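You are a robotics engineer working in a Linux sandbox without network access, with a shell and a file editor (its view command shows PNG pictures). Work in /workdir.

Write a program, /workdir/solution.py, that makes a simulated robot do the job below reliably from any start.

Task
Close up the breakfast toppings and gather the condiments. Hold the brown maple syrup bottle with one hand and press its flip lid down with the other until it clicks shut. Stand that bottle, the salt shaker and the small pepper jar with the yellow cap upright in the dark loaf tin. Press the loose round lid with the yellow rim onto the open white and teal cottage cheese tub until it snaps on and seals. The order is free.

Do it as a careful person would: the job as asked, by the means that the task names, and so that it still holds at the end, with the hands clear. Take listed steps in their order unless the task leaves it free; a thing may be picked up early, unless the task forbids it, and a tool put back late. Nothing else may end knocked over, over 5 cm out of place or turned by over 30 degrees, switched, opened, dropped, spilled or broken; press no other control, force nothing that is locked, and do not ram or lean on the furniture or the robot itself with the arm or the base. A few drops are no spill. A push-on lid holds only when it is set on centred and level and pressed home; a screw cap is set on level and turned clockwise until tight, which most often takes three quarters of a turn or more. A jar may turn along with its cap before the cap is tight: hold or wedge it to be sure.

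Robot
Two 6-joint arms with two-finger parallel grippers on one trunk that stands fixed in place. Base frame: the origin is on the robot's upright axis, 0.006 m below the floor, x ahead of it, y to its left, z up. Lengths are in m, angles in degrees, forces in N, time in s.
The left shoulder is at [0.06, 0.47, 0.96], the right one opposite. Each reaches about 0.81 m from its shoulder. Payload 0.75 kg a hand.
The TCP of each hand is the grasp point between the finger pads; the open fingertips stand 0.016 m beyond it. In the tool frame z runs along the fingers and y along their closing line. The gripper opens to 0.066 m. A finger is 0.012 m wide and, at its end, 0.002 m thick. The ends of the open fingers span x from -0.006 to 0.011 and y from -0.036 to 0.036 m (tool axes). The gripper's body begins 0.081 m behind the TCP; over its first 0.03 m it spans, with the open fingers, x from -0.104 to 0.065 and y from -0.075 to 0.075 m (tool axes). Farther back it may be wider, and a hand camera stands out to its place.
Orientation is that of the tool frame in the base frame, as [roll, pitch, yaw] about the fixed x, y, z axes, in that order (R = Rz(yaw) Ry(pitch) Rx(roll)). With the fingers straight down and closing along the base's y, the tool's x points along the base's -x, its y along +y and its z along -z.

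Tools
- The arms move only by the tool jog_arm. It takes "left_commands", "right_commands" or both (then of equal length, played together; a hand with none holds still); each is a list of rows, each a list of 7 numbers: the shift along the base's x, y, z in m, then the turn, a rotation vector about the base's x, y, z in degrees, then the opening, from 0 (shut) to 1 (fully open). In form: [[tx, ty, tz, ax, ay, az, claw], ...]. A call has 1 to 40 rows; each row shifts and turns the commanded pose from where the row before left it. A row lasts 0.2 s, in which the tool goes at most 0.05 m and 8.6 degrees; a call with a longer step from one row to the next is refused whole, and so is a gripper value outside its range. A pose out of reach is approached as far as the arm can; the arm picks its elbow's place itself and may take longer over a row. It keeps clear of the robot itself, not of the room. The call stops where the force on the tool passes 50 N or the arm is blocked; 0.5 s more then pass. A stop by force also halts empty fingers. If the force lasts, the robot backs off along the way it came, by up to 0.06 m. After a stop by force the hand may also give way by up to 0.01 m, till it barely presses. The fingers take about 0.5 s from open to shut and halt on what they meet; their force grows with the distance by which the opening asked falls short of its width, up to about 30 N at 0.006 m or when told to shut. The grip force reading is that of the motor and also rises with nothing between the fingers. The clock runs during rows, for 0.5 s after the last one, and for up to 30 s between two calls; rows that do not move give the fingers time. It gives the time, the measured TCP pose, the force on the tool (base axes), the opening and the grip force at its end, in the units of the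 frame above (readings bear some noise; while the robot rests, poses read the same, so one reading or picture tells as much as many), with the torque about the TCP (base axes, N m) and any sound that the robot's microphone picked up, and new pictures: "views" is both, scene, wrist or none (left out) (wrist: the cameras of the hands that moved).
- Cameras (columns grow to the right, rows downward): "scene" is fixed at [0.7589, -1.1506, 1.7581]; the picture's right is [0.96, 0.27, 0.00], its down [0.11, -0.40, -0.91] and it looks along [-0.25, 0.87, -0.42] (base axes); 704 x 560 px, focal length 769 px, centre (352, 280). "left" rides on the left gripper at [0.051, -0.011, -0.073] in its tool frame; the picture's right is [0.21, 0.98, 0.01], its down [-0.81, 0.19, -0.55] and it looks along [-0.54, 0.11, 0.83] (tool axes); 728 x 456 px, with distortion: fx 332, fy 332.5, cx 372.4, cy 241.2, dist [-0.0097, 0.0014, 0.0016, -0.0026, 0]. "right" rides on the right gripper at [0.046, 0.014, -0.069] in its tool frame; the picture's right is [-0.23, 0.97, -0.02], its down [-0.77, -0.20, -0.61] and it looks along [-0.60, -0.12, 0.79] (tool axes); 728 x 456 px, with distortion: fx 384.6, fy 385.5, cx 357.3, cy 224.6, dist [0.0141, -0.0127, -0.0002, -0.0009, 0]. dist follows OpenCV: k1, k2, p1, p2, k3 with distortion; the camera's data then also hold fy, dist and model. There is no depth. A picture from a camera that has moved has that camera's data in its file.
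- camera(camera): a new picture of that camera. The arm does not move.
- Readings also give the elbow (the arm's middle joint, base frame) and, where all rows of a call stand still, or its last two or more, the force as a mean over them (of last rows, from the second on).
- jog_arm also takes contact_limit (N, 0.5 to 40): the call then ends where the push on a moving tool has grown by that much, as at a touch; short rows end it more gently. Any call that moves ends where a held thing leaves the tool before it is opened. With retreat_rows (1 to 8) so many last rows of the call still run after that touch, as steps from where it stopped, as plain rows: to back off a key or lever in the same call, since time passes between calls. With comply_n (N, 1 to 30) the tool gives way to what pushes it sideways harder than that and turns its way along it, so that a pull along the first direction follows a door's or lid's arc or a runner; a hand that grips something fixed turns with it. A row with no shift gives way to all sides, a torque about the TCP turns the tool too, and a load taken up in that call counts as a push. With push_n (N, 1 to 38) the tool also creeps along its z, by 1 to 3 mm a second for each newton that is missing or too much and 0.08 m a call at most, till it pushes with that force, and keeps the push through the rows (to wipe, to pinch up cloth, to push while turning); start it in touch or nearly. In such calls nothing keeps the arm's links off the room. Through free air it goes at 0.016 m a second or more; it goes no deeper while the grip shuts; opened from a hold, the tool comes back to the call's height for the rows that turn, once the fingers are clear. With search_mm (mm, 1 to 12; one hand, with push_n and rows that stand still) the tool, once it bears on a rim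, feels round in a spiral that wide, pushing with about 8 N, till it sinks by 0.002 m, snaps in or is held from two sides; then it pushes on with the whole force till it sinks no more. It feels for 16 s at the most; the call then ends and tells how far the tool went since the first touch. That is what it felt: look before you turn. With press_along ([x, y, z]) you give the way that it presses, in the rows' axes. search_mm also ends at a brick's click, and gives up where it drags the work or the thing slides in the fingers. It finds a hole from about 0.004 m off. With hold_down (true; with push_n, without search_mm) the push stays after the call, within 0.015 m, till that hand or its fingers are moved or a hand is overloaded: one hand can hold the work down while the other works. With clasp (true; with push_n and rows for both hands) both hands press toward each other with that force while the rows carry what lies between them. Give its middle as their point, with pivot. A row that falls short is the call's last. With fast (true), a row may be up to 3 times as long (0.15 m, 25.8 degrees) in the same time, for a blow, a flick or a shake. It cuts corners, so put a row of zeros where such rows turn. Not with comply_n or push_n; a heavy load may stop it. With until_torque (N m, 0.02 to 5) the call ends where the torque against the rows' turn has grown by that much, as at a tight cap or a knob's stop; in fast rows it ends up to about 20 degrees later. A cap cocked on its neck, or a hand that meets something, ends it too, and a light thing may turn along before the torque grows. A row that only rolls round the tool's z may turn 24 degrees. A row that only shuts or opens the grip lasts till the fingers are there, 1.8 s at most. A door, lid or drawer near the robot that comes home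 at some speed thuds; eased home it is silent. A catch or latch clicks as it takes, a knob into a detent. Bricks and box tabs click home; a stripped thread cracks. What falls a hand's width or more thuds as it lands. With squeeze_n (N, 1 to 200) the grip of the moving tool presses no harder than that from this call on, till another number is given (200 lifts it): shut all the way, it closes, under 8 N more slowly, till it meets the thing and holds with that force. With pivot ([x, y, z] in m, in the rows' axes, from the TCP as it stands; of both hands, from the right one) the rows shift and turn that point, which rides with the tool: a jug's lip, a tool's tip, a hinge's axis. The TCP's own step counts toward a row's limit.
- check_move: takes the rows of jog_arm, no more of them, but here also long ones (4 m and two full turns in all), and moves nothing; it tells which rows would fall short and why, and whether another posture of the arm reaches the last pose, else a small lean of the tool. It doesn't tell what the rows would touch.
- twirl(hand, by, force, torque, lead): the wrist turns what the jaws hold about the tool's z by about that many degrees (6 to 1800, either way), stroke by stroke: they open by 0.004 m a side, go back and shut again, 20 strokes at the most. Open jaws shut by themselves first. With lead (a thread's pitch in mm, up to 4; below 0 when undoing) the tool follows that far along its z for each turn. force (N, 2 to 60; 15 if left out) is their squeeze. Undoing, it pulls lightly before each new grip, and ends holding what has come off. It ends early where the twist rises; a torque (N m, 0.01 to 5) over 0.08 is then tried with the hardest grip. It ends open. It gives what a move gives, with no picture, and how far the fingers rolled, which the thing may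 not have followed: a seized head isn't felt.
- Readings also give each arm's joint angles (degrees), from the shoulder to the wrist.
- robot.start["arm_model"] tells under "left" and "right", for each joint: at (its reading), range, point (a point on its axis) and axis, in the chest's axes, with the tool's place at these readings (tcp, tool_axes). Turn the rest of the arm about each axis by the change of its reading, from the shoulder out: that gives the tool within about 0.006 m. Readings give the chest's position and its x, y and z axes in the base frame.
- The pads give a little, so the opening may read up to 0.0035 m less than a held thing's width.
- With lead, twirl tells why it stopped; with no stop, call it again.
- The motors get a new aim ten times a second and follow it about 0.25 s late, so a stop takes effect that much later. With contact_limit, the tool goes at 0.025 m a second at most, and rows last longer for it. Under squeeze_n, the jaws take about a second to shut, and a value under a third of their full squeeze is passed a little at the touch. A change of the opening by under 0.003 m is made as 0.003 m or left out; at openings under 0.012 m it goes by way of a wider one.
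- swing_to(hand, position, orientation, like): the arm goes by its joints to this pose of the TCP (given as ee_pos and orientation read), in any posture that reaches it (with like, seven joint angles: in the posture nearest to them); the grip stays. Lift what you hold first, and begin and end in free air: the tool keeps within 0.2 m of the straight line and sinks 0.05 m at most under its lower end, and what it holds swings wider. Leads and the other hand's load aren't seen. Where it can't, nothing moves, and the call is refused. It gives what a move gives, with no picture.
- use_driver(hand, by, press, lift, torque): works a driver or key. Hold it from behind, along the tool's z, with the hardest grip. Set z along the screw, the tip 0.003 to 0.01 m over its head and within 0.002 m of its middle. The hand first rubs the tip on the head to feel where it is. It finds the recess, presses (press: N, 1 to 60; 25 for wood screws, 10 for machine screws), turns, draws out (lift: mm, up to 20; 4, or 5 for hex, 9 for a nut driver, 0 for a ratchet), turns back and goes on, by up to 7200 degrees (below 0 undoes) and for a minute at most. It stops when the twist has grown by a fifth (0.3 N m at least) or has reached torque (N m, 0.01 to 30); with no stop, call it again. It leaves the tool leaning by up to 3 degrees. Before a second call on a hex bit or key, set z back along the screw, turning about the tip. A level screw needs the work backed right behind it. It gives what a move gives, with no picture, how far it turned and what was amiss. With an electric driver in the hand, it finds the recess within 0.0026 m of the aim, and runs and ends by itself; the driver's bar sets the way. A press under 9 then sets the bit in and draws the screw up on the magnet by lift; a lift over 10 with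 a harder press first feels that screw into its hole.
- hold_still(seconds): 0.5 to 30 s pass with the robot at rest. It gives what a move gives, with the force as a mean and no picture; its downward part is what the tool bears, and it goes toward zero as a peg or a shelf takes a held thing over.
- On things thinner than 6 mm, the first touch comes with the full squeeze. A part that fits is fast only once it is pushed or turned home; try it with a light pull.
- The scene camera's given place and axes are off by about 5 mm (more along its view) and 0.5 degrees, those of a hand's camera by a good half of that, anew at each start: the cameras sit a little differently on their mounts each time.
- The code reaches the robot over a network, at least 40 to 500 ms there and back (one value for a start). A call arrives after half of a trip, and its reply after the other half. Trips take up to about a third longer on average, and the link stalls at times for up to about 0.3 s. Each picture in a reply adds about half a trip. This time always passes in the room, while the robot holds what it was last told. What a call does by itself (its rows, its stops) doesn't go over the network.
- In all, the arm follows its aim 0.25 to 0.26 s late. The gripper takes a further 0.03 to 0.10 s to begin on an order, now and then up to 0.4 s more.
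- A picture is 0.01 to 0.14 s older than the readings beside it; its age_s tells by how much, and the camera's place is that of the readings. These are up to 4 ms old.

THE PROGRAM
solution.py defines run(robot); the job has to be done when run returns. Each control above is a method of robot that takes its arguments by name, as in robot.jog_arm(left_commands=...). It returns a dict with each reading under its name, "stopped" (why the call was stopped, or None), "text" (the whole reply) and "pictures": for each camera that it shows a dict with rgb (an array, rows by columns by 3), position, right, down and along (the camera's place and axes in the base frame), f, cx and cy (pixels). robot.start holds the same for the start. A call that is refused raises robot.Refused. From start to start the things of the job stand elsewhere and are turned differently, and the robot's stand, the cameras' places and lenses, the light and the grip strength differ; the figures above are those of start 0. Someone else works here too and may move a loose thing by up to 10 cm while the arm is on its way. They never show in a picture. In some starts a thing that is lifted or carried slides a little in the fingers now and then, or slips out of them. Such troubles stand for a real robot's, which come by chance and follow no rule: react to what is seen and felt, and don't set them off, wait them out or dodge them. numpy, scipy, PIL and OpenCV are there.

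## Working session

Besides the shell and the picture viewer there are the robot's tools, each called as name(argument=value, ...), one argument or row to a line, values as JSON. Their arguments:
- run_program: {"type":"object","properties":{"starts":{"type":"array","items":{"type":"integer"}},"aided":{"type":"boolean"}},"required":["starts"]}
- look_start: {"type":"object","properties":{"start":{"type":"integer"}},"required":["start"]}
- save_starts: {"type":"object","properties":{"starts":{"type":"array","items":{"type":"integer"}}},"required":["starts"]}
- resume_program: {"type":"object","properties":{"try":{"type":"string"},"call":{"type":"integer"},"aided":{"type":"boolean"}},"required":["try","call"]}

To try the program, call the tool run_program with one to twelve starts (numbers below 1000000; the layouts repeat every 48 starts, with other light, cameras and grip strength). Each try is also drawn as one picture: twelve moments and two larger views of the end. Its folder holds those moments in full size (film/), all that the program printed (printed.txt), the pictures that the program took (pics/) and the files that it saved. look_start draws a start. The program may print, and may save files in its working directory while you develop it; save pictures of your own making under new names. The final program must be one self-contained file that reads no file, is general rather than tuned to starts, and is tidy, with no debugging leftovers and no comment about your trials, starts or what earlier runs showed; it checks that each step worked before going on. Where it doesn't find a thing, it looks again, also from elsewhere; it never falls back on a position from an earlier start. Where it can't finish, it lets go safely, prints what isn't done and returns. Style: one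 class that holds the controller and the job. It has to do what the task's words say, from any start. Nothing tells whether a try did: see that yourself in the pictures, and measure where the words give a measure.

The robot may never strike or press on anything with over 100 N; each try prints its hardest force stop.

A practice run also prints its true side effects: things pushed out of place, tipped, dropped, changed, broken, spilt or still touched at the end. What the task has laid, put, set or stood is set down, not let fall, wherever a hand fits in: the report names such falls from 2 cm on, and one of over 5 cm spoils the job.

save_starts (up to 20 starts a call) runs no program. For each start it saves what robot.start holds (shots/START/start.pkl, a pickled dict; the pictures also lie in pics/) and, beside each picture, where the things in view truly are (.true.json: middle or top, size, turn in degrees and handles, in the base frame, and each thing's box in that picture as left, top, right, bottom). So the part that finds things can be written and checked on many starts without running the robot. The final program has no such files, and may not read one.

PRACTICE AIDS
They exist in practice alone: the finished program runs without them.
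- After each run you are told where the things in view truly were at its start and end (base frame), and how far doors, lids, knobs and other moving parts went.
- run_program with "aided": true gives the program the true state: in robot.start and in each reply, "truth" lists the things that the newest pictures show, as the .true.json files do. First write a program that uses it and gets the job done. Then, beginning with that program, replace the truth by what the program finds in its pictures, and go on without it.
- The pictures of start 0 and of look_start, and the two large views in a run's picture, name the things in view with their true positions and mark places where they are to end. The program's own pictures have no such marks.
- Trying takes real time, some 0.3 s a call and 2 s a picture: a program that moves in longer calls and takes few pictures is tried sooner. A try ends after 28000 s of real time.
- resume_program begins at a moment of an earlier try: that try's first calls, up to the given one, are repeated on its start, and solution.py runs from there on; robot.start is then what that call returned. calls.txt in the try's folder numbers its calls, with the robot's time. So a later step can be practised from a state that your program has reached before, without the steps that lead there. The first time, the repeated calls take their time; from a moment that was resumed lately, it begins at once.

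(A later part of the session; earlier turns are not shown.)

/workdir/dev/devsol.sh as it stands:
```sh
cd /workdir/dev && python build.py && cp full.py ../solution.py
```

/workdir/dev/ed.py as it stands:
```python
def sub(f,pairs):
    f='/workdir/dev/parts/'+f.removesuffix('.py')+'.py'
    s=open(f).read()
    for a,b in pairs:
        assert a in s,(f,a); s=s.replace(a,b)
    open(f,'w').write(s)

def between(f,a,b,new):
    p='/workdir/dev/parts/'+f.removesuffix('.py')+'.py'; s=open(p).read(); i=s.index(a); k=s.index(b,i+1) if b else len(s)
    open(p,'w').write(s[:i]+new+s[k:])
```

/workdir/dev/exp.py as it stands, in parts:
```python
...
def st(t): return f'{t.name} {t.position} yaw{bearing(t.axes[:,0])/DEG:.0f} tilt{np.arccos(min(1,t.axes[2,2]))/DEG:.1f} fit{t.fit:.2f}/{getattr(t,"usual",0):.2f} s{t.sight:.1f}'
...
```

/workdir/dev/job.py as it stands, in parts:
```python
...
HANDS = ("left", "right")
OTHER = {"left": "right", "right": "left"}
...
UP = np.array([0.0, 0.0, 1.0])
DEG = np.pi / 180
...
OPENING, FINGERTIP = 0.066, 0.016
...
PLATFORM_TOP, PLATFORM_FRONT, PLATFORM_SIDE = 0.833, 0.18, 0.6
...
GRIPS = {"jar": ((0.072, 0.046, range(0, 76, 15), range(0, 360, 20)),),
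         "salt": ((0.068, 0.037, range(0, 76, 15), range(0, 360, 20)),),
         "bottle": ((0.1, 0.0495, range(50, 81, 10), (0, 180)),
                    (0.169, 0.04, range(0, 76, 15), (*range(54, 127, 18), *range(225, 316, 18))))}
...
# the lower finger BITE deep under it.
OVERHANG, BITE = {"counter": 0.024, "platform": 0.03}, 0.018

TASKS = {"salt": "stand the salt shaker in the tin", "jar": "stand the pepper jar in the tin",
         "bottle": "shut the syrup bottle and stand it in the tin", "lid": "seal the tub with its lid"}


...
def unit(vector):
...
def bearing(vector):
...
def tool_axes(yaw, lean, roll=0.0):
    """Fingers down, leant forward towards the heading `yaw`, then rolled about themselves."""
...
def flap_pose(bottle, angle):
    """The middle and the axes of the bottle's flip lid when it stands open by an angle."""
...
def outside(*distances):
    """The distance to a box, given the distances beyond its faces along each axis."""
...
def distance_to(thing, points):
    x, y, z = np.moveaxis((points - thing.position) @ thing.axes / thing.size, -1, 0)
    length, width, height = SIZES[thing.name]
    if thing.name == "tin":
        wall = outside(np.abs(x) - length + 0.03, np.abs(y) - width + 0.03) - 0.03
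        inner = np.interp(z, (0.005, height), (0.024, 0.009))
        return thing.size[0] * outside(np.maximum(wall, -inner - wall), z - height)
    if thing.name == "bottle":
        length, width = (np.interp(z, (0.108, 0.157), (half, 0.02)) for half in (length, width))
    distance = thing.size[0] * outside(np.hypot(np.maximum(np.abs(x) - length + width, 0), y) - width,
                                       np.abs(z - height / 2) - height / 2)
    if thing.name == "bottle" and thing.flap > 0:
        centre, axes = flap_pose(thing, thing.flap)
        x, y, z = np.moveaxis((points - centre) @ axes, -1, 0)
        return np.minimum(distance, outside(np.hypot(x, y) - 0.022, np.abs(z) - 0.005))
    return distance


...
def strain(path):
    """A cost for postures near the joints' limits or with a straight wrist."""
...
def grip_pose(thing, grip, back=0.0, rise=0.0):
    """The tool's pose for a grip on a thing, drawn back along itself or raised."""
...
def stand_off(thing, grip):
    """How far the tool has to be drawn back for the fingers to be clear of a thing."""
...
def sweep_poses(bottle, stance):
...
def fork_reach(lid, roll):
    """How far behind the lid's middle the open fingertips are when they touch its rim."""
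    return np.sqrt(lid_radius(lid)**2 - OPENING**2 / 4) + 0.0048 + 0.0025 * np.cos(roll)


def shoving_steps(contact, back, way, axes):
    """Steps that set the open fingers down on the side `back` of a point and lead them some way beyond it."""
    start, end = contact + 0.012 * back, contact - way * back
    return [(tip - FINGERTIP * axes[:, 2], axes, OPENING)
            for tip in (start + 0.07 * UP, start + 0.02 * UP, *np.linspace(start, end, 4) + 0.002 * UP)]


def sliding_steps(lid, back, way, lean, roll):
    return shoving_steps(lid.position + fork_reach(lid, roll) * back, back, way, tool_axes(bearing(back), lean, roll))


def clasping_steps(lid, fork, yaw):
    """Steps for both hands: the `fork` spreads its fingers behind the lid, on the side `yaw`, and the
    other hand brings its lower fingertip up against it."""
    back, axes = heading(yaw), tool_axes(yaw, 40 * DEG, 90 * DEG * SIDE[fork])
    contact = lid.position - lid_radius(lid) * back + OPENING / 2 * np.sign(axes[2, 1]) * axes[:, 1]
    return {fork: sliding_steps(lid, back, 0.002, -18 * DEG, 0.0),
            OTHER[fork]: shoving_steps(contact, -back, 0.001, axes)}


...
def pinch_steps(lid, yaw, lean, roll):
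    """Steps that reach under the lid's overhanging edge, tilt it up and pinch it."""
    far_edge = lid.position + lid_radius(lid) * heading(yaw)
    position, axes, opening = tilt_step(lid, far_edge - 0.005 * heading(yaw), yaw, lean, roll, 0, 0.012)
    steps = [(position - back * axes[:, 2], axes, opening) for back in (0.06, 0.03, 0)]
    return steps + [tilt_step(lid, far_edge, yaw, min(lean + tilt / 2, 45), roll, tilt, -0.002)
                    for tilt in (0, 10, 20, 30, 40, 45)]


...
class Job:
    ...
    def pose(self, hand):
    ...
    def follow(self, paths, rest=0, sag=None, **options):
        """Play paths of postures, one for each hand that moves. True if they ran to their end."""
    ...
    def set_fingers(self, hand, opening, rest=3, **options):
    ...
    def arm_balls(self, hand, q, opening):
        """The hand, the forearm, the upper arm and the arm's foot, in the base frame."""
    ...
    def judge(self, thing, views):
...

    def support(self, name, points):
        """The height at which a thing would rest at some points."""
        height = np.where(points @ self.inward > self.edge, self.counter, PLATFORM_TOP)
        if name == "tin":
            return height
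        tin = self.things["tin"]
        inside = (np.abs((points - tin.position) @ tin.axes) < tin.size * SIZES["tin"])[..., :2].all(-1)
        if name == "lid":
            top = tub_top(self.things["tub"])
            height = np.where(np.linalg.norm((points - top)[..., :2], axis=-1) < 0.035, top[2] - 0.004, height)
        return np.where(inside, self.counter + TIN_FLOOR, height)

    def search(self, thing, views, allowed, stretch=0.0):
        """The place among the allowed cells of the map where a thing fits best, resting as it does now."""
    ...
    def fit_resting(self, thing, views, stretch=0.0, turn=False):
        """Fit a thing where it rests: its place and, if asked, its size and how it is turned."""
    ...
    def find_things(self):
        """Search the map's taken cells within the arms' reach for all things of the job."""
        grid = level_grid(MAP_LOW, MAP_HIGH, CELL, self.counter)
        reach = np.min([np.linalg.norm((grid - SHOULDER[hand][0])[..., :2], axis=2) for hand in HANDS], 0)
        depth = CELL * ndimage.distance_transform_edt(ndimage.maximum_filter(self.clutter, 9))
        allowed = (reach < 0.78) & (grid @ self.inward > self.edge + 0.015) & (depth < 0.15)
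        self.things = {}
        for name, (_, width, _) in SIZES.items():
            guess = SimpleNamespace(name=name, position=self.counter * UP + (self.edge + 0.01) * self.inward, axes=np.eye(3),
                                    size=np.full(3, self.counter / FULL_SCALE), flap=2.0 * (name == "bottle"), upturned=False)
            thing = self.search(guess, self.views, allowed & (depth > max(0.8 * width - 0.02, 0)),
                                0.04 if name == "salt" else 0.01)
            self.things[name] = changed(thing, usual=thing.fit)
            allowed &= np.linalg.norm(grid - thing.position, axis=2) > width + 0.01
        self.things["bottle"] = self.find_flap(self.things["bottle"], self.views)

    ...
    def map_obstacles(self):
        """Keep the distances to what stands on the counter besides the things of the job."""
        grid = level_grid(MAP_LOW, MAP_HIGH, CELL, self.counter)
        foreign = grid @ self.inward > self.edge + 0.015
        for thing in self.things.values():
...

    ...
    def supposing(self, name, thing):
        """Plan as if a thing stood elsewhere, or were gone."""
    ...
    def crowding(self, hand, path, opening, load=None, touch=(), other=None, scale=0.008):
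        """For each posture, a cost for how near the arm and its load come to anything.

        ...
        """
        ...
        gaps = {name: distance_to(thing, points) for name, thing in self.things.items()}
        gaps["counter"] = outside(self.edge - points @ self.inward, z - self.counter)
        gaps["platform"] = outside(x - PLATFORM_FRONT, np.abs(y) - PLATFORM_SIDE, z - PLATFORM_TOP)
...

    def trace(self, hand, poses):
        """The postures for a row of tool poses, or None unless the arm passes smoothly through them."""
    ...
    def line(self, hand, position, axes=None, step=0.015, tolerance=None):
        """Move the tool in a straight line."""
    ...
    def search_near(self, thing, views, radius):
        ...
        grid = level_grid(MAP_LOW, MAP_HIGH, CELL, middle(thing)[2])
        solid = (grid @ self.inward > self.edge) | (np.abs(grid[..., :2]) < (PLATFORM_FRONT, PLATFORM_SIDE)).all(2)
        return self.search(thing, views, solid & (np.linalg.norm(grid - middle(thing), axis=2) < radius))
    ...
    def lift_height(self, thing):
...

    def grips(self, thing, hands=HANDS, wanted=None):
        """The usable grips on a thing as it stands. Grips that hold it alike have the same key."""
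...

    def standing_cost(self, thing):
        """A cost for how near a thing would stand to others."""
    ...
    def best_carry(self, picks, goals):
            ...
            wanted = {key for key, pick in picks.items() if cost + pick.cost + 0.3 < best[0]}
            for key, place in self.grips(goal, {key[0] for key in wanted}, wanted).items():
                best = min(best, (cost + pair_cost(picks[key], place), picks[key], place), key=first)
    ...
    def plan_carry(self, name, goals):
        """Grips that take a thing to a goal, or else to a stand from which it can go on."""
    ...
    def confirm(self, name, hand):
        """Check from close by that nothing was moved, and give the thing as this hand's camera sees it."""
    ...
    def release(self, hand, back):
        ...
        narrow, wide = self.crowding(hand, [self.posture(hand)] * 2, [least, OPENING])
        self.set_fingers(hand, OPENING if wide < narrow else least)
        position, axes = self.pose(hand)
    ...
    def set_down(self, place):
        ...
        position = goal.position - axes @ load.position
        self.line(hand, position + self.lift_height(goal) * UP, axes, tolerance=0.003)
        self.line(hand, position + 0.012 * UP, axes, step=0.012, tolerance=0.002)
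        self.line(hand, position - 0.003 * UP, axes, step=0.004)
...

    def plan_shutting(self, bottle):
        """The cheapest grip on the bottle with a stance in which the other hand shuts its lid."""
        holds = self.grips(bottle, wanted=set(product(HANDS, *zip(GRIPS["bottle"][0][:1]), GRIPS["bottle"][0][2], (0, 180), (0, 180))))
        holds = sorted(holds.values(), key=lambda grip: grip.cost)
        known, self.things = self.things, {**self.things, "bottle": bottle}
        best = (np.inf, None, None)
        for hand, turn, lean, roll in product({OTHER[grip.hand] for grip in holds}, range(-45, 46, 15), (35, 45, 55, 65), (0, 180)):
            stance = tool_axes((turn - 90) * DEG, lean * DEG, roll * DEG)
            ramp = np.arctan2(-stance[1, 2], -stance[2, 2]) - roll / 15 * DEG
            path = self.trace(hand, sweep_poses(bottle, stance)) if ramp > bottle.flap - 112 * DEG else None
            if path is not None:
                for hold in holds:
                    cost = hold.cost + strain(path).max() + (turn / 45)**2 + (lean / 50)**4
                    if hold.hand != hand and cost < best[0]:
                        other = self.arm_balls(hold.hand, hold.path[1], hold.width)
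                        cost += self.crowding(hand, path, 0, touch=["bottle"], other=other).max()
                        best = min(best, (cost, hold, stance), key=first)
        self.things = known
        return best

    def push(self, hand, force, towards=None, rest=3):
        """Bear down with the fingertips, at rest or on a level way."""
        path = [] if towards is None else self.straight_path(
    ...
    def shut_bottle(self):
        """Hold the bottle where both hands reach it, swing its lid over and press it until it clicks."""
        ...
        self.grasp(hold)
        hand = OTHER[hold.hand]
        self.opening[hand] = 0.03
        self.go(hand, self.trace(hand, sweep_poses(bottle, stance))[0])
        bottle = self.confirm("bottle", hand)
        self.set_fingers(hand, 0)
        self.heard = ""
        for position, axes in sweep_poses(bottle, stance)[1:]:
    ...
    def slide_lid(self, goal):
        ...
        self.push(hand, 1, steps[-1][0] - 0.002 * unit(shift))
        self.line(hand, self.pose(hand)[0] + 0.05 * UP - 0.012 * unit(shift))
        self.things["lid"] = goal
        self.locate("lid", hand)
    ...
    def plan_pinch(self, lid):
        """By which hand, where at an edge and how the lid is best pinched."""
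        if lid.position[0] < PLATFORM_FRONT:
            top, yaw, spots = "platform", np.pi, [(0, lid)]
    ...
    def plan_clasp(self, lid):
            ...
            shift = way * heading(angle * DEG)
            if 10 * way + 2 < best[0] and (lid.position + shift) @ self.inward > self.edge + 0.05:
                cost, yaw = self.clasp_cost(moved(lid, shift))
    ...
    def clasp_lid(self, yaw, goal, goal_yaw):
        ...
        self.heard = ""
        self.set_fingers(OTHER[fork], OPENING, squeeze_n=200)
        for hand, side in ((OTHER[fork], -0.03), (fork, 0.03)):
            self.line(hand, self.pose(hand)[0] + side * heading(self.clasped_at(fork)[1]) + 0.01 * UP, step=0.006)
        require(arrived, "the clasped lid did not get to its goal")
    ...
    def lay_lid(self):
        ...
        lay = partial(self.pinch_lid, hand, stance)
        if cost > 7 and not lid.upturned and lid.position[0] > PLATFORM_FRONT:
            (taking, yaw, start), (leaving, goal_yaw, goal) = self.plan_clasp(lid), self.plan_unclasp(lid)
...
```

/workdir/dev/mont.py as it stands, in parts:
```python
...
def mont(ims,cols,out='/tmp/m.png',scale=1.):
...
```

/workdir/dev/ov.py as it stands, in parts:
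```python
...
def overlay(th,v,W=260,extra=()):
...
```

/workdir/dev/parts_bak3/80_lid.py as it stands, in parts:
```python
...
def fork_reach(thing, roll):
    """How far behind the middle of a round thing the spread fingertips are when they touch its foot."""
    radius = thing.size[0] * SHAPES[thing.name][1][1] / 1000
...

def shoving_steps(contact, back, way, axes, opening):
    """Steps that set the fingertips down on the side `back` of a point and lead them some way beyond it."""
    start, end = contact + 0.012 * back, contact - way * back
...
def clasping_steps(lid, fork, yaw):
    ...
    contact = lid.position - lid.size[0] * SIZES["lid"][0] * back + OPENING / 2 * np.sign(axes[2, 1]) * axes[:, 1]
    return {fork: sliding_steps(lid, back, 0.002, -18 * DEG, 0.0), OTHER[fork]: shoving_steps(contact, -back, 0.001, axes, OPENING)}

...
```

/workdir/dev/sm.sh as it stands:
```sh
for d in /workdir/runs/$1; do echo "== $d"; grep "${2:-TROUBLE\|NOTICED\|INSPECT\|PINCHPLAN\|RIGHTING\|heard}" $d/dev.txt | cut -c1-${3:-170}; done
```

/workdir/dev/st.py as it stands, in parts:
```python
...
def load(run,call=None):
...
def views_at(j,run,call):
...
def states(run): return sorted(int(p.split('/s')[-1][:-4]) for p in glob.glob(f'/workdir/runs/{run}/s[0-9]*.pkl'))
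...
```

```bash
cd /workdir/dev && sh sm.sh '057*' 'TROUBLE\|NOTICED\|PINCHPLAN\|CLASPPLAN\|RIGHTING\|SLID\|^counter\|FOUND lid' 150; cd ../runs/057_start27; awk '/PINCHPLAN/{p=1} p' dev.txt | grep -v "look_at\|STATE\|take_pictures\|lead_clasp/step" | sed 's/attempt\///; s/  */ /g; s/F\[[^]]*\]//g' | sed '/TROUBLE/q' | grep -v "^ TRUE tublid.*tilt [0-4] " | tail -42 | cut -c1-150
```

```text
== /workdir/runs/057_start11
counter 0.9074512794427629 edge 0.5313404972297623 [ 0.7547 -0.6561  0.    ] {'left': 37, 'right': 134}
FOUND lid [ 0.3302 -0.6726  0.9075] yaw0 tilt0.0 fit0.80/0.80 s18.6 [0.9895 0.9895 0.9629] [9. 3.] 0
LOAD salt SLID [ 3.3  1.4 -9.6] [ 0.1  0.6 -0.2] fit 0.44 vs true [8.3 6.1 1.1] 1 1
NOTICED tin [ 0.7402 -0.5653  0.9075] yaw42 tilt0.0 fit0.53/0.69 s2.1
PINCHPLAN 4.8 right [ 0.133  -0.7     0.9075] [-26.  45.  90.]
PINCHPLAN 25.2 right [ 0.1273 -0.699   0.9075] [180.  45. -90.]
TROUBLE RuntimeError('there is no room to take the lid')
== /workdir/runs/057_start24
counter 0.9044131631968538 edge 0.2819691012090104 [ 0.9942 -0.1071  0.    ] {'left': 42, 'right': 32}
FOUND lid [0.4466 0.2256 0.9044] yaw0 tilt0.0 fit0.80/0.80 s10.7 [0.9631 0.9631 0.9608] [5. 5.] 0
LOAD salt SLID [-3.3  1.6  5.9] [-1.4  2.2  0.4] fit 0.33 vs true [ 6.8  7.5 -0.8] 2 1
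LOAD jar SLID [21.   0.6 24.9] [-0.4 -1.4  0. ] fit 0.42 vs true [2.7 5.7 1.2] 1 1
TROUBLE RuntimeError('the bottle is not where it was')
PINCHPLAN 2.4 left [0.3362 0.2375 0.9044] [-6.15 45.   90.  ]
PINCHPLAN 0.3 left [0.3345 0.2376 0.9044] [-6.15 45.   90.  ]
== /workdir/runs/057_start27
counter 0.7993954065696715 edge 0.24088489411118527 [1.    0.007 0.   ] {'left': 42, 'right': 39}
FOUND lid [ 0.3048 -0.2626  0.7994] yaw0 tilt0.0 fit0.80/0.80 s9.8 [0.8616 0.8616 0.8599] [ 6. -2.] 0
LOAD bottle SLID [2.3 0.  4.2] [-0.4  0.1 -2.6] fit 0.62 vs true [ 8.1 -1.8  0.3] 1 1
PINCHPLAN 21.8 right [ 0.2642 -0.2628  0.7994] [-14.6  25.  -90. ]
CLASPPLAN 3.6 [0.   0.04 0.  ] -65
CLASPPLAN to 0.6 [ 0.454  -0.1381  0.8979] -60
TROUBLE RuntimeError('the lid is not to be seen')
TROUBLE RuntimeError('the lid is not to be seen')
TROUBLE RuntimeError('the lid is not to be seen')
TROUBLE RuntimeError('the lid is not to be seen')
== /workdir/runs/057_start37
counter 0.799402805856004 edge 0.2323942493623571 [0.9989 0.0471 0.    ] {'left': 41, 'right': 42}
FOUND lid [ 0.3233 -0.2109  0.7994] yaw0 tilt0.0 fit0.79/0.79 s10.4 [0.8509 0.8509 0.8526] [5. 0.] 0
PINCHPLAN 15.3 right [ 0.2707 -0.3635  0.7994] [-12.3  25.  -90. ]
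CLASPPLAN 1.1 [0. 0. 0.] -65
CLASPPLAN to 4.5 [ 0.1651 -0.12    0.833 ] -57
TROUBLE RuntimeError('the clasp was stopped')
PINCHPLAN 0.2 right [ 0.1635 -0.1149  0.833 ] [180.  45. -90.]
== /workdir/runs/057_start39
counter 0.9212233498666493 edge 0.34702048503980615 [0.9994 0.0349 0.    ] {'left': 38, 'right': 36}
FOUND lid [0.446  0.1881 0.9212] yaw0 tilt0.0 fit0.77/0.77 s9.3 [0.9935 0.9935 0.9704] [ 1. -1.] 0
LOAD salt SLID [6.9 1.3 3.5] [ 0.3 -0.6 -0.1] fit 0.52 vs true [ 1.9 -1.5 -1.1] 1 0
TROUBLE RuntimeError('a move is out of reach')
LOAD bottle SLID [13.3 -6.3 -7.9] [ 0.8  6.5 -2.9] fit 0.43 vs true [-3.6 -0.5 -4.2] 8 1
PINCHPLAN 2.2 left [0.3692 0.1855 0.9212] [ 2. 45. 90.]
PINCHPLAN 0.1 left [0.3665 0.1854 0.9212] [ 2. 45. 90.]
== /workdir/runs/057_start9
counter 0.9006745282355867 edge 0.558169304870195 [ 0.7832 -0.6218  0.    ] {'left': 27, 'right': 148}
FOUND lid [ 0.2979 -0.6962  0.9007] yaw0 tilt0.0 fit0.70/0.62 s16.1 [0.9658 0.9658 0.9215] [ 7. -1.] 0
TROUBLE RuntimeError('the fingers missed the bottle')
TROUBLE RuntimeError('the fingers missed the bottle')
LOAD bottle SLID [ 4.8 -0.3 -3. ] [-0.3  1.2  0.6] fit 0.48 vs true [ 4.1 -2.5 -0.3] 3 2
LOAD bottle SLID [-3.5  3.   9.8] [ 0.4 -2.   1.8] fit 0.50 vs true [ 5.4  2.  -2. ] 3 5
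PINCHPLAN 3.5 right [ 0.1225 -0.7868  0.9007] [-38.45  45.    90.  ]
PINCHPLAN 25.1 right [ 0.117  -0.7885  0.9007] [180.  45.  90.]
TROUBLE RuntimeError('there is no room to take the lid')
PINCHPLAN 21.8 right [ 0.2642 -0.2628 0.7994] [-14.6 25. -90. ]
CLASPPLAN 3.6 [0. 0.04 0. ] -65
CLASPPLAN to 0.6 [ 0.454 -0.1381 0.8979] -60
 #111 337.5 hover/park/go l19 [0.2641, 0.4717, 1.2341]  w0.066 0.1 
 #112 342.2 slide_lid/hover/go r18 [0.2882, -0.3128, 0.8871]  w0.066 0.0 
CONFIRM lid [ 0.3051 -0.262 0.7994] yaw0 tilt0.0 fit0.80/0.80 s9.8 shift [0.4 0.5 0. ]
 #114 346.9 touch_down/take_steps/line r9 [0.2966, -0.3045, 0.8362]  w0.066 0.0 
 #115 348.5 take_steps/line/settle r3 [0.2978, -0.3059, 0.8358]  w0.066 0.0 
 #116 350.1 touch_down/take_steps/line r3 [0.2989, -0.305, 0.8195]  w0.066 0.0 
 #117 352.2 slide_lid/touch_down/push r6 [0.2987, -0.3054, 0.8175]  w0.066 0.0 
 #118 355.1 lay_lid/slide_lid/push r9 [0.3005, -0.2597, 0.8185]  w0.066 0.7 
 #119 356.9 lay_lid/slide_lid/push r4 [0.3006, -0.2579, 0.8185]  w0.066 0.3 
 #120 358.6 lay_lid/slide_lid/line r4 [0.2994, -0.2668, 0.8653]  w0.066 0.3 
 TRUE tublid [0.286, -0.246, 0.94] by [-13. -15. 88.] tilt 11 yaw -115.0 
TROUBLE RuntimeError('the lid is not to be seen')
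```

```bash
cd /workdir/runs/057_start27; grep -A16 "#116 " dev.txt | cut -c1-170; cd ..; for r in 057_start9 057_start24 057_start39 057_start37; do echo == $r; grep -B7 -A1 TROUBLE $r/dev.txt | head -22 | cut -c1-230; done; grep -B3 -A25 NOTICED 057_start11/dev.txt | grep -v look_at | cut -c1-160
```

```text
  #116 350.1 touch_down/take_steps/line r3 [0.2989, -0.305, 0.8195] F[3.1, 2.8, 5.8] w0.066 0.0  
  #117 352.2 slide_lid/touch_down/push r6 [0.2987, -0.3054, 0.8175] F[-0.6, 1.8, 8.7] w0.066 0.0  
  #118 355.1 lay_lid/slide_lid/push r9 [0.3005, -0.2597, 0.8185] F[-8.4, -10.3, 1.9] w0.066 0.7  
      TRUE tublid [0.3, -0.224, 0.805] by [ 1. 37.  0.] tilt 1 yaw -110.0 
  #119 356.9 lay_lid/slide_lid/push r4 [0.3006, -0.2579, 0.8185] F[-8.9, -13.6, 8.3] w0.066 0.3  
      TRUE tublid [0.3, -0.222, 0.805] by [0. 2. 0.] tilt 0 yaw -109.0 
  #120 358.6 lay_lid/slide_lid/line r4 [0.2994, -0.2668, 0.8653] F[-2.5, -0.9, -9.7] w0.066 0.3  
      TRUE tublid [0.299, -0.231, 0.852] by [-1. -9. 47.] tilt 1 yaw -110.0 
  #121 361.2 locate/look_at/go r8 [0.2835, -0.283, 0.9466] F[9.3, 9.7, 1.5] w0.066 0.5  
      TRUE tublid [0.286, -0.246, 0.94] by [-13. -15.  88.] tilt 11 yaw -115.0 
  #122 362.4 locate/look_at/take_pictures r1 [0.2835, -0.283, 0.9466] F[10.5, 9.6, 1.8] w0.066 0.3  
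  #123 368.5 locate/look_at/go r23 [0.2357, -0.1474, 0.919] F[-0.7, -16.0, 1.7] w0.066 0.0  ['heard: thud']
  #124 369.7 locate/look_at/take_pictures r1 [0.2358, -0.1474, 0.919] F[-1.1, -14.5, 0.6] w0.066 0.0  
  #125 373.0 locate/look_at/go r8 [0.2354, -0.1598, 0.995] F[1.3, 16.0, 0.3] w0.066 0.0  
  #126 374.1 locate/look_at/take_pictures r1 [0.2354, -0.1598, 0.995] F[1.1, 16.0, 1.4] w0.066 0.0  
  #127 378.6 locate/look_at/go r15 [0.3849, -0.272, 0.9937] F[-12.9, -5.4, -4.1] w0.066 0.1  
  #128 379.9 locate/look_at/take_pictures r1 [0.3849, -0.272, 0.9937] F[-13.5, -5.3, -4.0] w0.066 0.0  
== 057_start9
  #100 319.3 pick_up/grasp/line r3 [0.4358, -0.4346, 1.0958] F[-0.4, 1.1, 5.6] w0.059 0.1  
      TRUE maple flavor bottle flip lid [0.407, -0.438, 1.089] by [-1.  0. -1.] tilt None yaw None 134.8
  #101 320.5 grasp/line/settle r3 [0.437, -0.4357, 1.0973] F[-12.8, -1.3, -10.6] w0.059 0.2  
  #102 322.1 pick_up/grasp/line r5 [0.442, -0.4378, 1.0748] F[3.3, 1.2, 8.1] w0.059 0.1  
  #103 323.3 grasp/line/settle r3 [0.4415, -0.4379, 1.0729] F[3.3, 0.9, 7.2] w0.059 0.1  
  #104 324.7 pick_up/grasp/set_fingers r3 [0.4415, -0.4383, 1.0726] F[6.0, 1.1, 12.7] w0.0479 32.9  
      TRUE maple flavor bottle flip lid [0.409, -0.434, 1.089] by [2. 4. 0.] tilt None yaw None 139.1
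TROUBLE RuntimeError('the fingers missed the bottle')
STEP let_go ['right']
--
  #115 358.5 pick_up/grasp/line r3 [0.4374, -0.4295, 1.0974] F[1.1, 0.0, 7.7] w0.059 0.0  
  #116 359.7 grasp/line/settle r3 [0.4383, -0.4322, 1.0969] F[2.5, 0.9, 6.1] w0.059 0.1  
  #117 361.3 pick_up/grasp/line r5 [0.4412, -0.4365, 1.0733] F[4.2, 1.6, 7.7] w0.059 0.2  
  #118 362.5 grasp/line/settle r3 [0.4425, -0.4359, 1.0734] F[2.6, 0.1, 7.7] w0.059 0.3  
  #119 363.9 pick_up/grasp/set_fingers r3 [0.4424, -0.4364, 1.0734] F[-1.3, -1.5, 5.7] w0.0486 32.9  
      TRUE maple flavor bottle [0.446, -0.432, 0.989] by [1. 2. 0.] tilt 1 yaw 89.0 
      TRUE maple flavor bottle flip lid [0.41, -0.43, 1.088] by [2. 3. 0.] tilt None yaw None 142.5
TROUBLE RuntimeError('the fingers missed the bottle')
STEP let_go ['right']
--
  #210 601.4 locate/look_at/take_pictures r1 [0.1666, -0.702, 1.0311] F[2.8, -7.9, 4.3] w0.0659 0.1  
  #211 606.4 locate/look_at/go r20 [0.0473, -0.7286, 1.0337] F[-2.9, 1.2, 7.1] w0.0659 0.2  
== 057_start24
  #98 247.3 shut_bottle/grasp/line l8 [0.3204, 0.0056, 1.0061] F[-4.1, 12.2, 1.4] w0.0657 0.0  
  #99 248.4 grasp/line/settle l3 [0.3212, 0.0037, 1.0089] F[-3.8, 7.5, 3.1] w0.0657 0.1  
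  #100 249.6 grasp/line/settle l3 [0.3216, 0.0041, 1.0071] F[-1.5, 8.6, 1.5] w0.0657 0.1  
  #101 250.8 grasp/line/settle l3 [0.3218, 0.0052, 1.0072] F[0.0, 8.0, 1.3] w0.0657 0.1  
  #102 252.2 shut_bottle/grasp/set_fingers l3 [0.3215, 0.0057, 1.0074] F[-0.8, 9.2, 1.3] w0.0467 32.7  
  #103 256.6 attempt/shut_bottle/go r18 [0.3076, -0.0751, 1.1167] F[-9.0, -13.5, -12.3] w0.03 0.1  
  #104 257.4 confirm/confirm/take_pictures r1 [0.3076, -0.0751, 1.1167] F[-9.0, -13.7, -10.5] w0.03 0.0  
TROUBLE RuntimeError('the bottle is not where it was')
STEP let_go ['right']
== 057_start39
  #32 92.2 pick_up/grasp/set_fingers l3 [0.4474, 0.3724, 0.9919] F[0.1, 1.9, 1.0] w0.0368 30.8  
  #33 93.6 attempt/carry/line l4 [0.4482, 0.3706, 1.0237] F[1.4, 1.4, -9.4] w0.0368 31.1  
      TRUE salt shaker [0.453, 0.367, 1.002] by [ 1. -1. 33.] tilt 1 yaw -39.0 
  #34 102.5 carry/set_down/go l38 [0.7587, 0.6698, 1.0845] F[-28.7, -9.9, -10.0] w0.0336 31.0  
      TRUE salt shaker [0.764, 0.669, 1.059] by [311. 302.  57.] tilt 0 yaw -65.0 
  #35 103.2 check_load/check_load/take_pictures l1 [0.7587, 0.6698, 1.0846] F[-28.8, -9.1, -9.4] w0.0336 31.0  
LOAD salt SLID [6.9 1.3 3.5] [ 0.3 -0.6 -0.1] fit 0.52 vs true [ 1.9 -1.5 -1.1] 1 0
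TROUBLE RuntimeError('a move is out of reach')
STEP let_go ['left']
== 057_start37
      TRUE tublid [0.16, -0.117, 0.843] by [-1.  0. -5.] tilt 3 yaw -88.0 
CLASPED z 0.841 true [-5.  3. -2.] tilt 3 w 0.0475 3.2
  #163 380.8 lead_clasp/step_clasp/step_clasp l2 [0.1246, -0.0998, 0.8682] F[-2.0, 24.0, 4.4] w0.0475 2.7 r2 [0.1872, -0.1615, 0.8507] F[3.9, -5.4, 7.7] w0.0659 0.8  
      TRUE tublid [0.161, -0.117, 0.841] by [ 1.  0. -2.] tilt 1 yaw -89.0 
CLASPED z 0.837 true [-4.  3. -0.] tilt 1 w 0.0475 2.7
  #164 381.7 lead_clasp/step_clasp/step_clasp l2 [0.1248, -0.1003, 0.8654] F[-2.7, 26.8, 6.5] w0.0477 4.3 r2 [0.1873, -0.1616, 0.8505] F[4.5, -6.2, 7.5] w0.0659 0.1  ["right hand out of reach, approached as far as the arm can: row
      TRUE tublid [0.161, -0.117, 0.84] by [ 0.  0. -1.] tilt 3 yaw -89.0 
TROUBLE RuntimeError('the clasp was stopped')
  #165 383.2 lay_lid/clasp_lid/set_fingers l3 [0.1276, -0.1049, 0.8711] F[0.0, 7.4, 5.1] w0.0655 0.0  
NOTICED tin [ 0.7402 -0.5653  0.9075] yaw42 tilt0.0 fit0.53/0.69 s2.1
LOCATED bottle [ 0.6891 -0.6217  0.9124] yaw116 tilt0.0 fit0.54/0.69 s2.9 shift [1.2 0.5 0. ]
STATE at call 185 cpu 120
STEP locate ['tin']
LOCATED tin [ 0.7393 -0.5656  0.9075] yaw42 tilt0.0 fit0.54/0.69 s7.3 shift [-0.9 -0.3  0. ]
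STATE at call 201 cpu 128
STEP lay_lid []
PINCHPLAN 4.8 right [ 0.133  -0.7     0.9075] [-26.  45.  90.]
  #202 574.2 slide_lid/hover/go r30 [0.3786, -0.6611, 0.9908] F[-9.9, 6.7, -1.1] w0.0659 0.1  
  #203 575.1 confirm/confirm/take_pictures r1 [0.3786, -0.6612, 0.9908] F[-9.3, 6.5, -2.2] w0.0659 0.0  
```

```bash
cd /workdir/runs; grep -n "TRUE loaf" 05[37]_*/dev.txt | cut -c1-150; grep -B12 -A6 -m1 "TRUE loaf" 057_start11/dev.txt | cut -c1-170; grep "FOUND\|^PLAN" 057_start11/dev.txt | cut -c1-190; cd ../dev; export OMP_NUM_THREADS=1; cat ov.py; python - <<'EOF'
from st import *
run='057_start24'; c=[c for c in states(run) if c<104][-1]; j=load(run,c); vs=views_at(j,run,104); b=j.things['bottle']
for v in vs: print(v.camera,st(j.fit_resting(b,[v])))
print(st(b))
mont([overlay(v,[b]) for v in vs],2,out='/tmp/m1.png')
EOF
```

```text
053_start27/dev.txt:171:      TRUE loaf tin [0.522, 0.165, 0.833] by [-7.  2.  0.] tilt 0 yaw -56.0 
057_start11/dev.txt:99:      TRUE loaf tin [0.732, -0.582, 0.946] by [0. 2. 0.] tilt 0 yaw 39.0 
057_start11/dev.txt:102:      TRUE loaf tin [0.735, -0.572, 0.946] by [ 3. 10.  0.] tilt 0 yaw 38.0 
057_start11/dev.txt:105:      TRUE loaf tin [0.727, -0.57, 0.946] by [-8.  2.  0.] tilt 0 yaw 41.0 
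  #72 248.1 carry/set_down/line r4 [0.7803, -0.5546, 1.0652] F[-28.7, 0.1, -6.7] w0.0348 26.2  
      TRUE salt shaker [0.778, -0.55, 1.049] by [19.  2. -7.] tilt 1 yaw -58.0 
  #73 250.6 carry/set_down/line r9 [0.7835, -0.5562, 0.9855] F[4.4, 0.3, 5.5] w0.0348 27.0  
      TRUE salt shaker [0.777, -0.554, 0.969] by [ -1.  -4. -80.] tilt 0 yaw -59.0 
  #74 251.9 set_down/line/settle r3 [0.7814, -0.5563, 0.9796] F[29.3, -0.2, -1.7] w0.0348 26.9  
      TRUE salt shaker [0.775, -0.554, 0.963] by [-2.  0. -6.] tilt 0 yaw -59.0 
  #75 253.2 set_down/line/settle r3 [0.7793, -0.557, 0.9819] F[13.3, -1.7, -5.5] w0.0348 27.0  
      TRUE salt shaker [0.773, -0.555, 0.966] by [-2. -1.  3.] tilt 1 yaw -60.0 
  #76 254.4 set_down/line/settle r3 [0.7805, -0.5566, 0.9869] F[6.8, -0.4, -6.5] w0.0348 27.6  
      TRUE salt shaker [0.774, -0.555, 0.97] by [1. 0. 4.] tilt 1 yaw -60.0 
  #77 256.1 carry/set_down/line r5 [0.7789, -0.554, 0.9798] F[27.4, 1.0, 3.3] w0.0348 26.7  
      TRUE salt shaker [0.773, -0.552, 0.964] by [-1.  3. -6.] tilt 1 yaw -59.0 
      TRUE loaf tin [0.732, -0.582, 0.946] by [0. 2. 0.] tilt 0 yaw 39.0 
  #78 257.6 set_down/release/set_fingers r3 [0.7788, -0.5557, 0.98] F[27.4, 0.4, 2.6] w0.0659 0.1  
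      TRUE salt shaker [0.777, -0.545, 0.959] by [ 4.  7. -5.] tilt 0 yaw -60.0 
      TRUE loaf tin [0.735, -0.572, 0.946] by [ 3. 10.  0.] tilt 0 yaw 38.0 
  #79 259.5 set_down/release/line r6 [0.7376, -0.5418, 0.9966] F[24.7, 0.3, -1.1] w0.0659 0.2  
      TRUE salt shaker [0.768, -0.541, 0.959] by [-9.  4.  0.] tilt 0 yaw -58.0 
      TRUE loaf tin [0.727, -0.57, 0.946] by [-8.  2.  0.] tilt 0 yaw 41.0 
FOUND tin [ 0.7438 -0.5771  0.9075] yaw39 tilt0.0 fit0.72/0.69 s16.5 [0.998  0.998  0.9905] [11.  7.] 0
FOUND bottle [ 0.4786 -0.3442  0.9075] yaw-53 tilt0.0 fit0.69/0.69 s17.1 [0.9883 0.9883 0.9956] [8. 6.] 146
FOUND tub [ 0.4615 -0.6559  0.9075] yaw0 tilt0.0 fit0.56/0.56 s17.8 [0.991  0.991  0.9975] [11.  4.] 0
FOUND lid [ 0.3302 -0.6726  0.9075] yaw0 tilt0.0 fit0.80/0.80 s18.6 [0.9895 0.9895 0.9629] [9. 3.] 0
FOUND jar [ 0.5237 -0.5923  0.9075] yaw0 tilt0.0 fit0.61/0.62 s14.3 [0.9901 0.9901 0.9954] [10.  5.] 0
FOUND salt [ 0.6531 -0.2981  0.9075] yaw0 tilt0.0 fit0.48/0.46 s19.9 [0.9252 0.9252 0.9534] [8. 8.] 0
PLAN salt 6.3 r h0.068 l60 r0 c0.3 q[ 32.  43.  59. -62.  69.  92.] -> r h0.068 l60 r0 c5.2 q[ -1.  47.  51. -38.  29.  44.] [ 0.7811 -0.5471  0.9124]
PLAN jar 6.2 r h0.072 l45 r0 c0.6 q[  3.  30.  73. -44.  90. 108.] -> r h0.072 l45 r0 c2.4 q[ -6.  40.  54. -16.  43.  23.] [ 0.7282 -0.5769  0.9124]
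PLAN bottle 9.5 r h0.169 l15 r0 c0.1 q[ 14.   7.  79.   6.  81. -23.] -> r h0.169 l15 r0 c0.2 q[ 86.  19.  75. -10.  97. 136.] [ 0.12  -0.06   0.833]
PLAN bottle 2.4 r h0.169 l75 r0 c0.4 q[  55.    2.  131.   95.   62. -131.] -> r h0.169 l75 r0 c0.5 q[-26.  30.  71.  79.  45. -91.] [ 0.6879 -0.6223  0.9124]
from off import *
K={'tub':'dairy tub','lid':'tublid','bottle':'maple flavor bottle','jar':'spice jar','salt':'salt shaker','tin':'loaf tin'}
def true_thing(j,T,n):
    t=T[K[n]]; return SimpleNamespace(name=n,position=np.r_[t['centre'][:2],j.counter],axes=rot_z(t['yaw']*DEG),size=np.full(3,j.counter/.928))
def overlay(th,v,W=260,extra=()):
    P=project(v,th.position+mesh(th)[0].reshape(-1,3)*th.size@th.axes.T); lo=P.min(0); hi=P.max(0); w=min((hi-lo).max()*1.25,800); lo=(lo+hi)/2-w/2
    im=cv2.warpAffine(v.rgb,np.array([[w/W,0,lo[0]],[0,w/W,lo[1]]]),(W,W),flags=cv2.WARP_INVERSE_MAP|cv2.INTER_CUBIC)
    for t in (th,*extra):
        e=outline(t,v.position)[0]
        for p in (project(v,t.position+e*t.size@t.axes.T)-lo)*W/w: cv2.circle(im,(int(p[0]*16),int(p[1]*16)),12,(255,0,0),-1,cv2.LINE_AA,4)
    return im
def seen(th,v):
    return (sample(v.free,project(v,th.position+mesh(th)[0]*th.size@th.axes.T)/4)>8).mean()
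if __name__=='__main__':
  ims=[]
  J=[rebuild(s) for s in (3,13,37)]
  for n in K:
    for j,T in J:
        t0=time.time(); t=true_thing(j,T,n); th=j.refine(t,j.views,(.004,.004,0),(0,0,.05*(n in('tin','bottle'))),(.02,.02),[.003]*3+[.0015]*3+[.001]*4)
        print(n,((th.position-t.position)*1e3).round(1),round(bearing(th.axes[:,0]@t.axes)/DEG,1),th.size/t.size,np.array(T[K[n]]['size'])/t.size,round(th.fit,2),round(th.sight,1),round(time.time()-t0,1))
        V=sorted([v for v in j.views if seen(th,v)>.85 and v.camera!='scene'],key=lambda v:-np.hypot(*unit(th.position-v.position)[:2])/np.linalg.norm(th.position-v.position))
        ims+=[overlay(th,v,300) for v in V[:1]]
  mont(ims,6)
scene bottle [0.3441 0.0159 0.9044] yaw160 tilt0.0 fit0.00/0.62 s0.0
right bottle [0.3481 0.0265 0.9044] yaw160 tilt0.0 fit0.40/0.62 s0.6
bottle [0.34   0.0135 0.9044] yaw160 tilt0.0 fit0.65/0.62 s2.9Traceback (most recent call last):
  File "<stdin>", line 5, in <module>
  File "/workdir/dev/ov.py", line 6, in overlay
    P=project(v,th.position+mesh(th)[0].reshape(-1,3)*th.size@th.axes.T); lo=P.min(0); hi=P.max(0); w=min((hi-lo).max()*1.25,800); lo=(lo+hi)/2-w/2
                            ~~~~^^^^
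  File "/workdir/dev/job.py", line 259, in mesh
    shut = thing.name == "bottle" and thing.flap < 10 * DEG
           ^^^^^^^^^^
AttributeError: 'types.SimpleNamespace' object has no attribute 'name'
```

```bash
cd /workdir/dev; export OMP_NUM_THREADS=1; grep -h -A3 "shut_bottle/go" ../runs/05[37]_*/dev.txt ../runs/03[6-9]_*/dev.txt | grep CONFIRM | sed 's/.*shift//' | tr '\n' ' '; python - <<'EOF'
from st import *
run='057_start24'; c=[c for c in states(run) if c<104][-1]; j=load(run,c); vs=views_at(j,run,104); b=j.things['bottle']
v=[v for v in vs if v.camera=='right'][0]; f=j.fit_resting(b,[v]); print(j.judge(b,[v]).fit)
mont([v.rgb,overlay(b,v,456),overlay(f,v,456)],3,out='/tmp/m1.png',scale=.7)
EOF
```

```text
 [-1.7 -2.6  0. ]  [1.6 2.1 0. ]  [-0. -0.  0.]  [ 0.3 -0.5  0. ]  [ 0.5 -0.5  0. ]  [ 1.6 -3.3  0. ]  [0.2 2.  0. ]  [3.4 5.9 0. ]  [ 0.4 -0.4  0. ]  [ 1.4 -2.3  0. ]  [ 1.  -0.1  0. ]  [ 1.4 -1.6  0. ]  [ 1.  -0.2  0. ]  [ 1.2 -0.3  0. ]  [-1.7  0.4  0. ]  [0.1 0.8 0. ]  [0.4 0.4 0. ]  [-0.4 -0.2  0. ]  [ 0.3 -3.3  0. ]  [-0.3  1.8  0. ]  [ 0.3 -0.1  0. ]  [-1.4 -0.4  0. ] 0.26338937966298936
```

View /tmp/m1.png

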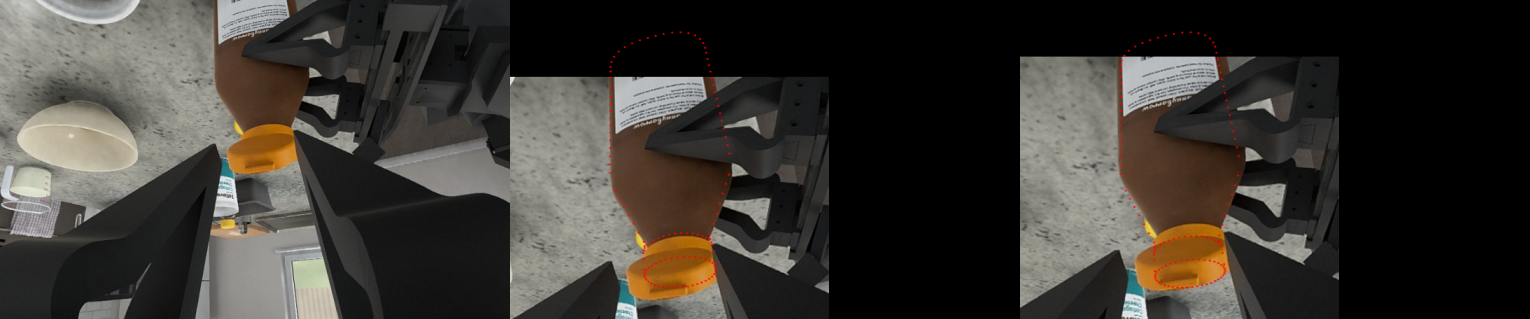

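```bash
cd /workdir/dev && export OMP_NUM_THREADS=1 OPENBLAS_NUM_THREADS=1 && python - <<'EOF'
from ed import *
sub('80_lid',[('''0.03}, 0.018
''','''0.03}, 0.018

# The fingers' opening for shoving the lid. It can wedge between them, so they keep room to open further.
FORK = 0.059
'''),('the open fingertips are','the spread fingertips are'),('- OPENING**2 / 4)','- FORK**2 / 4)'),
('''def shoving_steps(contact, back, way, axes):
    """Steps that set the open fingers down''','''def shoving_steps(contact, back, way, axes, opening):
    """Steps that set the fingertips down'''),('axes[:, 2], axes, OPENING)\n','axes[:, 2], axes, opening)\n'),
('''    return shoving_steps(lid.position + fork_reach(lid, roll) * back, back, way, tool_axes(bearing(back), lean, roll))''',
'''    contact = lid.position + fork_reach(lid, roll) * back
    return shoving_steps(contact, back, way, tool_axes(bearing(back), lean, roll), FORK)'''),
('0.001, axes)}','0.001, axes, OPENING)}'),
('''        self.line(hand, self.pose(hand)[0] + 0.05 * UP - 0.012 * unit(shift))
''','''        self.set_fingers(hand, OPENING)
        self.line(hand, self.pose(hand)[0] + 0.05 * UP - 0.018 * unit(shift))
'''),
('if lid.position[0] < PLATFORM_FRONT:','if not self.over_counter(lid.position):'),
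('and lid.position[0] > PLATFORM_FRONT:','and self.over_counter(lid.position):'),
('(lid.position + shift) @ self.inward > self.edge + 0.05','self.over_counter(lid.position + shift, 0.05)'),
('''        self.set_fingers(OTHER[fork], OPENING, squeeze_n=200)
        for hand, side in ((OTHER[fork], -0.03), (fork, 0.03)):
''','''        self.opening = dict.fromkeys(HANDS, OPENING)
        self.follow(dict.fromkeys(HANDS, []), rest=3, squeeze_n=200)
        for hand, side in ((OTHER[fork], -0.03), (fork, 0.03)):
''')])
sub('50_plan',[('''    distance = thing.size[0] * outside(np.hypot(np.maximum(np.abs(x) - length + width, 0), y) - width,
                                       np.abs(z - height / 2) - height / 2)
    if thing.name == "bottle" and thing.flap > 0:
        centre, axes = flap_pose(thing, thing.flap)
        x, y, z = np.moveaxis((points - centre) @ axes, -1, 0)
        return np.minimum(distance, outside(np.hypot(x, y) - 0.022, np.abs(z) - 0.005))
    return distance
''','''    return thing.size[0] * outside(np.hypot(np.maximum(np.abs(x) - length + width, 0), y) - width,
                                   np.abs(z - height / 2) - height / 2)


def distance_to_flap(bottle, points):
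    centre, axes = flap_pose(bottle, bottle.flap)
    x, y, z = np.moveaxis((points - centre) @ axes, -1, 0)
    return outside(np.hypot(x, y) - 0.022, np.abs(z) - 0.005)
'''),('''        gaps["counter"] =''','''        if "bottle" in self.things and self.things["bottle"].flap > 30 * DEG:
            gaps["flap"] = distance_to_flap(self.things["bottle"], points)
        gaps["counter"] ='''),
('foreign = grid @ self.inward > self.edge + 0.015','foreign = self.over_counter(grid, 0.015)'),
('(grid @ self.inward > self.edge) | (np','self.over_counter(grid) | (np')])
sub('40_things',[('''    def support(self''','''    def over_counter(self, points, margin=0.0):
        return points @ self.inward > self.edge + margin

    def support(self'''),('np.where(points @ self.inward > self.edge,','np.where(self.over_counter(points),'),('(grid @ self.inward > self.edge + 0.015)','self.over_counter(grid, 0.015)')])
between('60_carry','    def grips','    def standing_cost','''    def grip_cost(self, grip):
        thing, hand = grip.thing, grip.hand
        with self.supposing(thing.name, thing):
            near = self.crowding(hand, grip.path, grip.width + 0.018, touch=[thing.name]).max()
            if thing.flap:
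                near = max(near, 2 * self.crowding(hand, grip.path[1:2], grip.width, touch=[thing.name], scale=0.004)[0])
        return strain(grip.path).max() + 0.3 * (grip.lean / (45 * DEG) - 0.7)**2 + near

    def grips(self, thing, wanted=None):
        """The usable grips on a thing as it stands. Grips that hold it alike have the same key."""
        found, lift = {}, self.lift_height(thing)
        for hand, (height, width, leans, sides), roll in product(HANDS, GRIPS[thing.name], (0, 180)):
            for lean, side in product(leans, sides):
                key = (hand, height, lean, roll, side * (thing.name == "bottle"))
                if wanted is not None and key not in wanted:
                    continue
                grip = SimpleNamespace(hand=hand, height=height, width=width * thing.size[0], thing=thing,
                                       side=side * DEG, lean=lean * DEG, roll=roll * DEG)
                offsets = ((0, lift), (0, 0), (stand_off(thing, grip) / 2, 0), (stand_off(thing, grip), 0))
                grip.path = self.trace(hand, (grip_pose(thing, grip, *offset) for offset in offsets))
                grip.cost = np.inf if grip.path is None else self.grip_cost(grip)
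                if grip.cost < (found[key].cost if key in found else 7):
                    found[key] = grip
        return found

''')
sub('60_carry',[('self.grips(goal, {key[0] for key in wanted}, wanted)','self.grips(goal, wanted)'),('wide < narrow else','wide < min(narrow, 2) else'),
('''        self.line(hand, position + self.lift_height(goal) * UP, axes, tolerance=0.003)
''','''        above = position + self.lift_height(goal) * UP
        if self.trace(hand, [(above, axes)]) is not None:
            self.line(hand, above, axes, tolerance=0.003)
''')])
between('70_flap','    def plan_shutting','    def push','''    def plan_shutting(self, bottle):
        """The cheapest grip on the bottle's body with a stance in which the other hand shuts its lid."""
        height, _, leans, sides = GRIPS["bottle"][0]
        holds = self.grips(bottle, set(product(HANDS, [height], leans, (0, 180), sides)))
        holds = sorted(holds.values(), key=lambda grip: grip.cost)
        hands, best = {OTHER[grip.hand] for grip in holds}, (np.inf, None, None)
        for hand, turn, lean, roll in product(sorted(hands), range(-45, 46, 15), (35, 45, 55, 65), (0, 180)):
            stance = tool_axes((turn - 90) * DEG, lean * DEG, roll * DEG)
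            ramp = np.arctan2(-stance[1, 2], -stance[2, 2]) - roll / 15 * DEG
            path = self.trace(hand, sweep_poses(bottle, stance)) if ramp > bottle.flap - 112 * DEG else None
            if path is None:
                continue
            for hold in holds:
                cost = hold.cost + strain(path).max() + (turn / 45)**2 + (lean / 50)**4
                if hold.hand != hand and cost < best[0]:
                    other = self.arm_balls(hold.hand, hold.path[1], hold.width)
                    with self.supposing("bottle", bottle):
                        cost += self.crowding(hand, path, 0, touch=["bottle", "flap"], other=other).max()
                    best = min(best, (cost, hold, stance), key=first)
        return best

''')
sub('70_flap',[('''        hand = OTHER[hold.hand]
        self.opening[hand] = 0.03
''','''        hand, bottle = OTHER[hold.hand], self.things["bottle"]
        self.opening[hand] = 0
'''),('''        bottle = self.confirm("bottle", hand)
        self.set_fingers(hand, 0)
''','')])
EOF
sh devsol.sh; python - <<'EOF'
from st import *
import job
for d in sorted(glob.glob('/workdir/runs/05[37]_*')+glob.glob('/workdir/runs/03[6-9]_*')):
    run=d.split('/')[-1]; m=re.search(r'STATE at call (\d+) cpu \d+\nSTEP shut_bottle \[\]\n(PLAN.{0,30})?',open(d+'/dev.txt').read())
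    if not m or not m[2]: continue
    j=load(run,int(m[1])); print(run,round(j.things['bottle'].flap/DEG),'old',m[2])
    j.carry=lambda n,g: print('side',round(j.plan_carry(n,g)[1].side/DEG))
    j.shut_bottle()
EOF
```

```text
Traceback (most recent call last):
  File "<stdin>", line 4, in <module>
FileNotFoundError: [Errno 2] No such file or directory: '/workdir/runs/036_start102/dev.txt'
```

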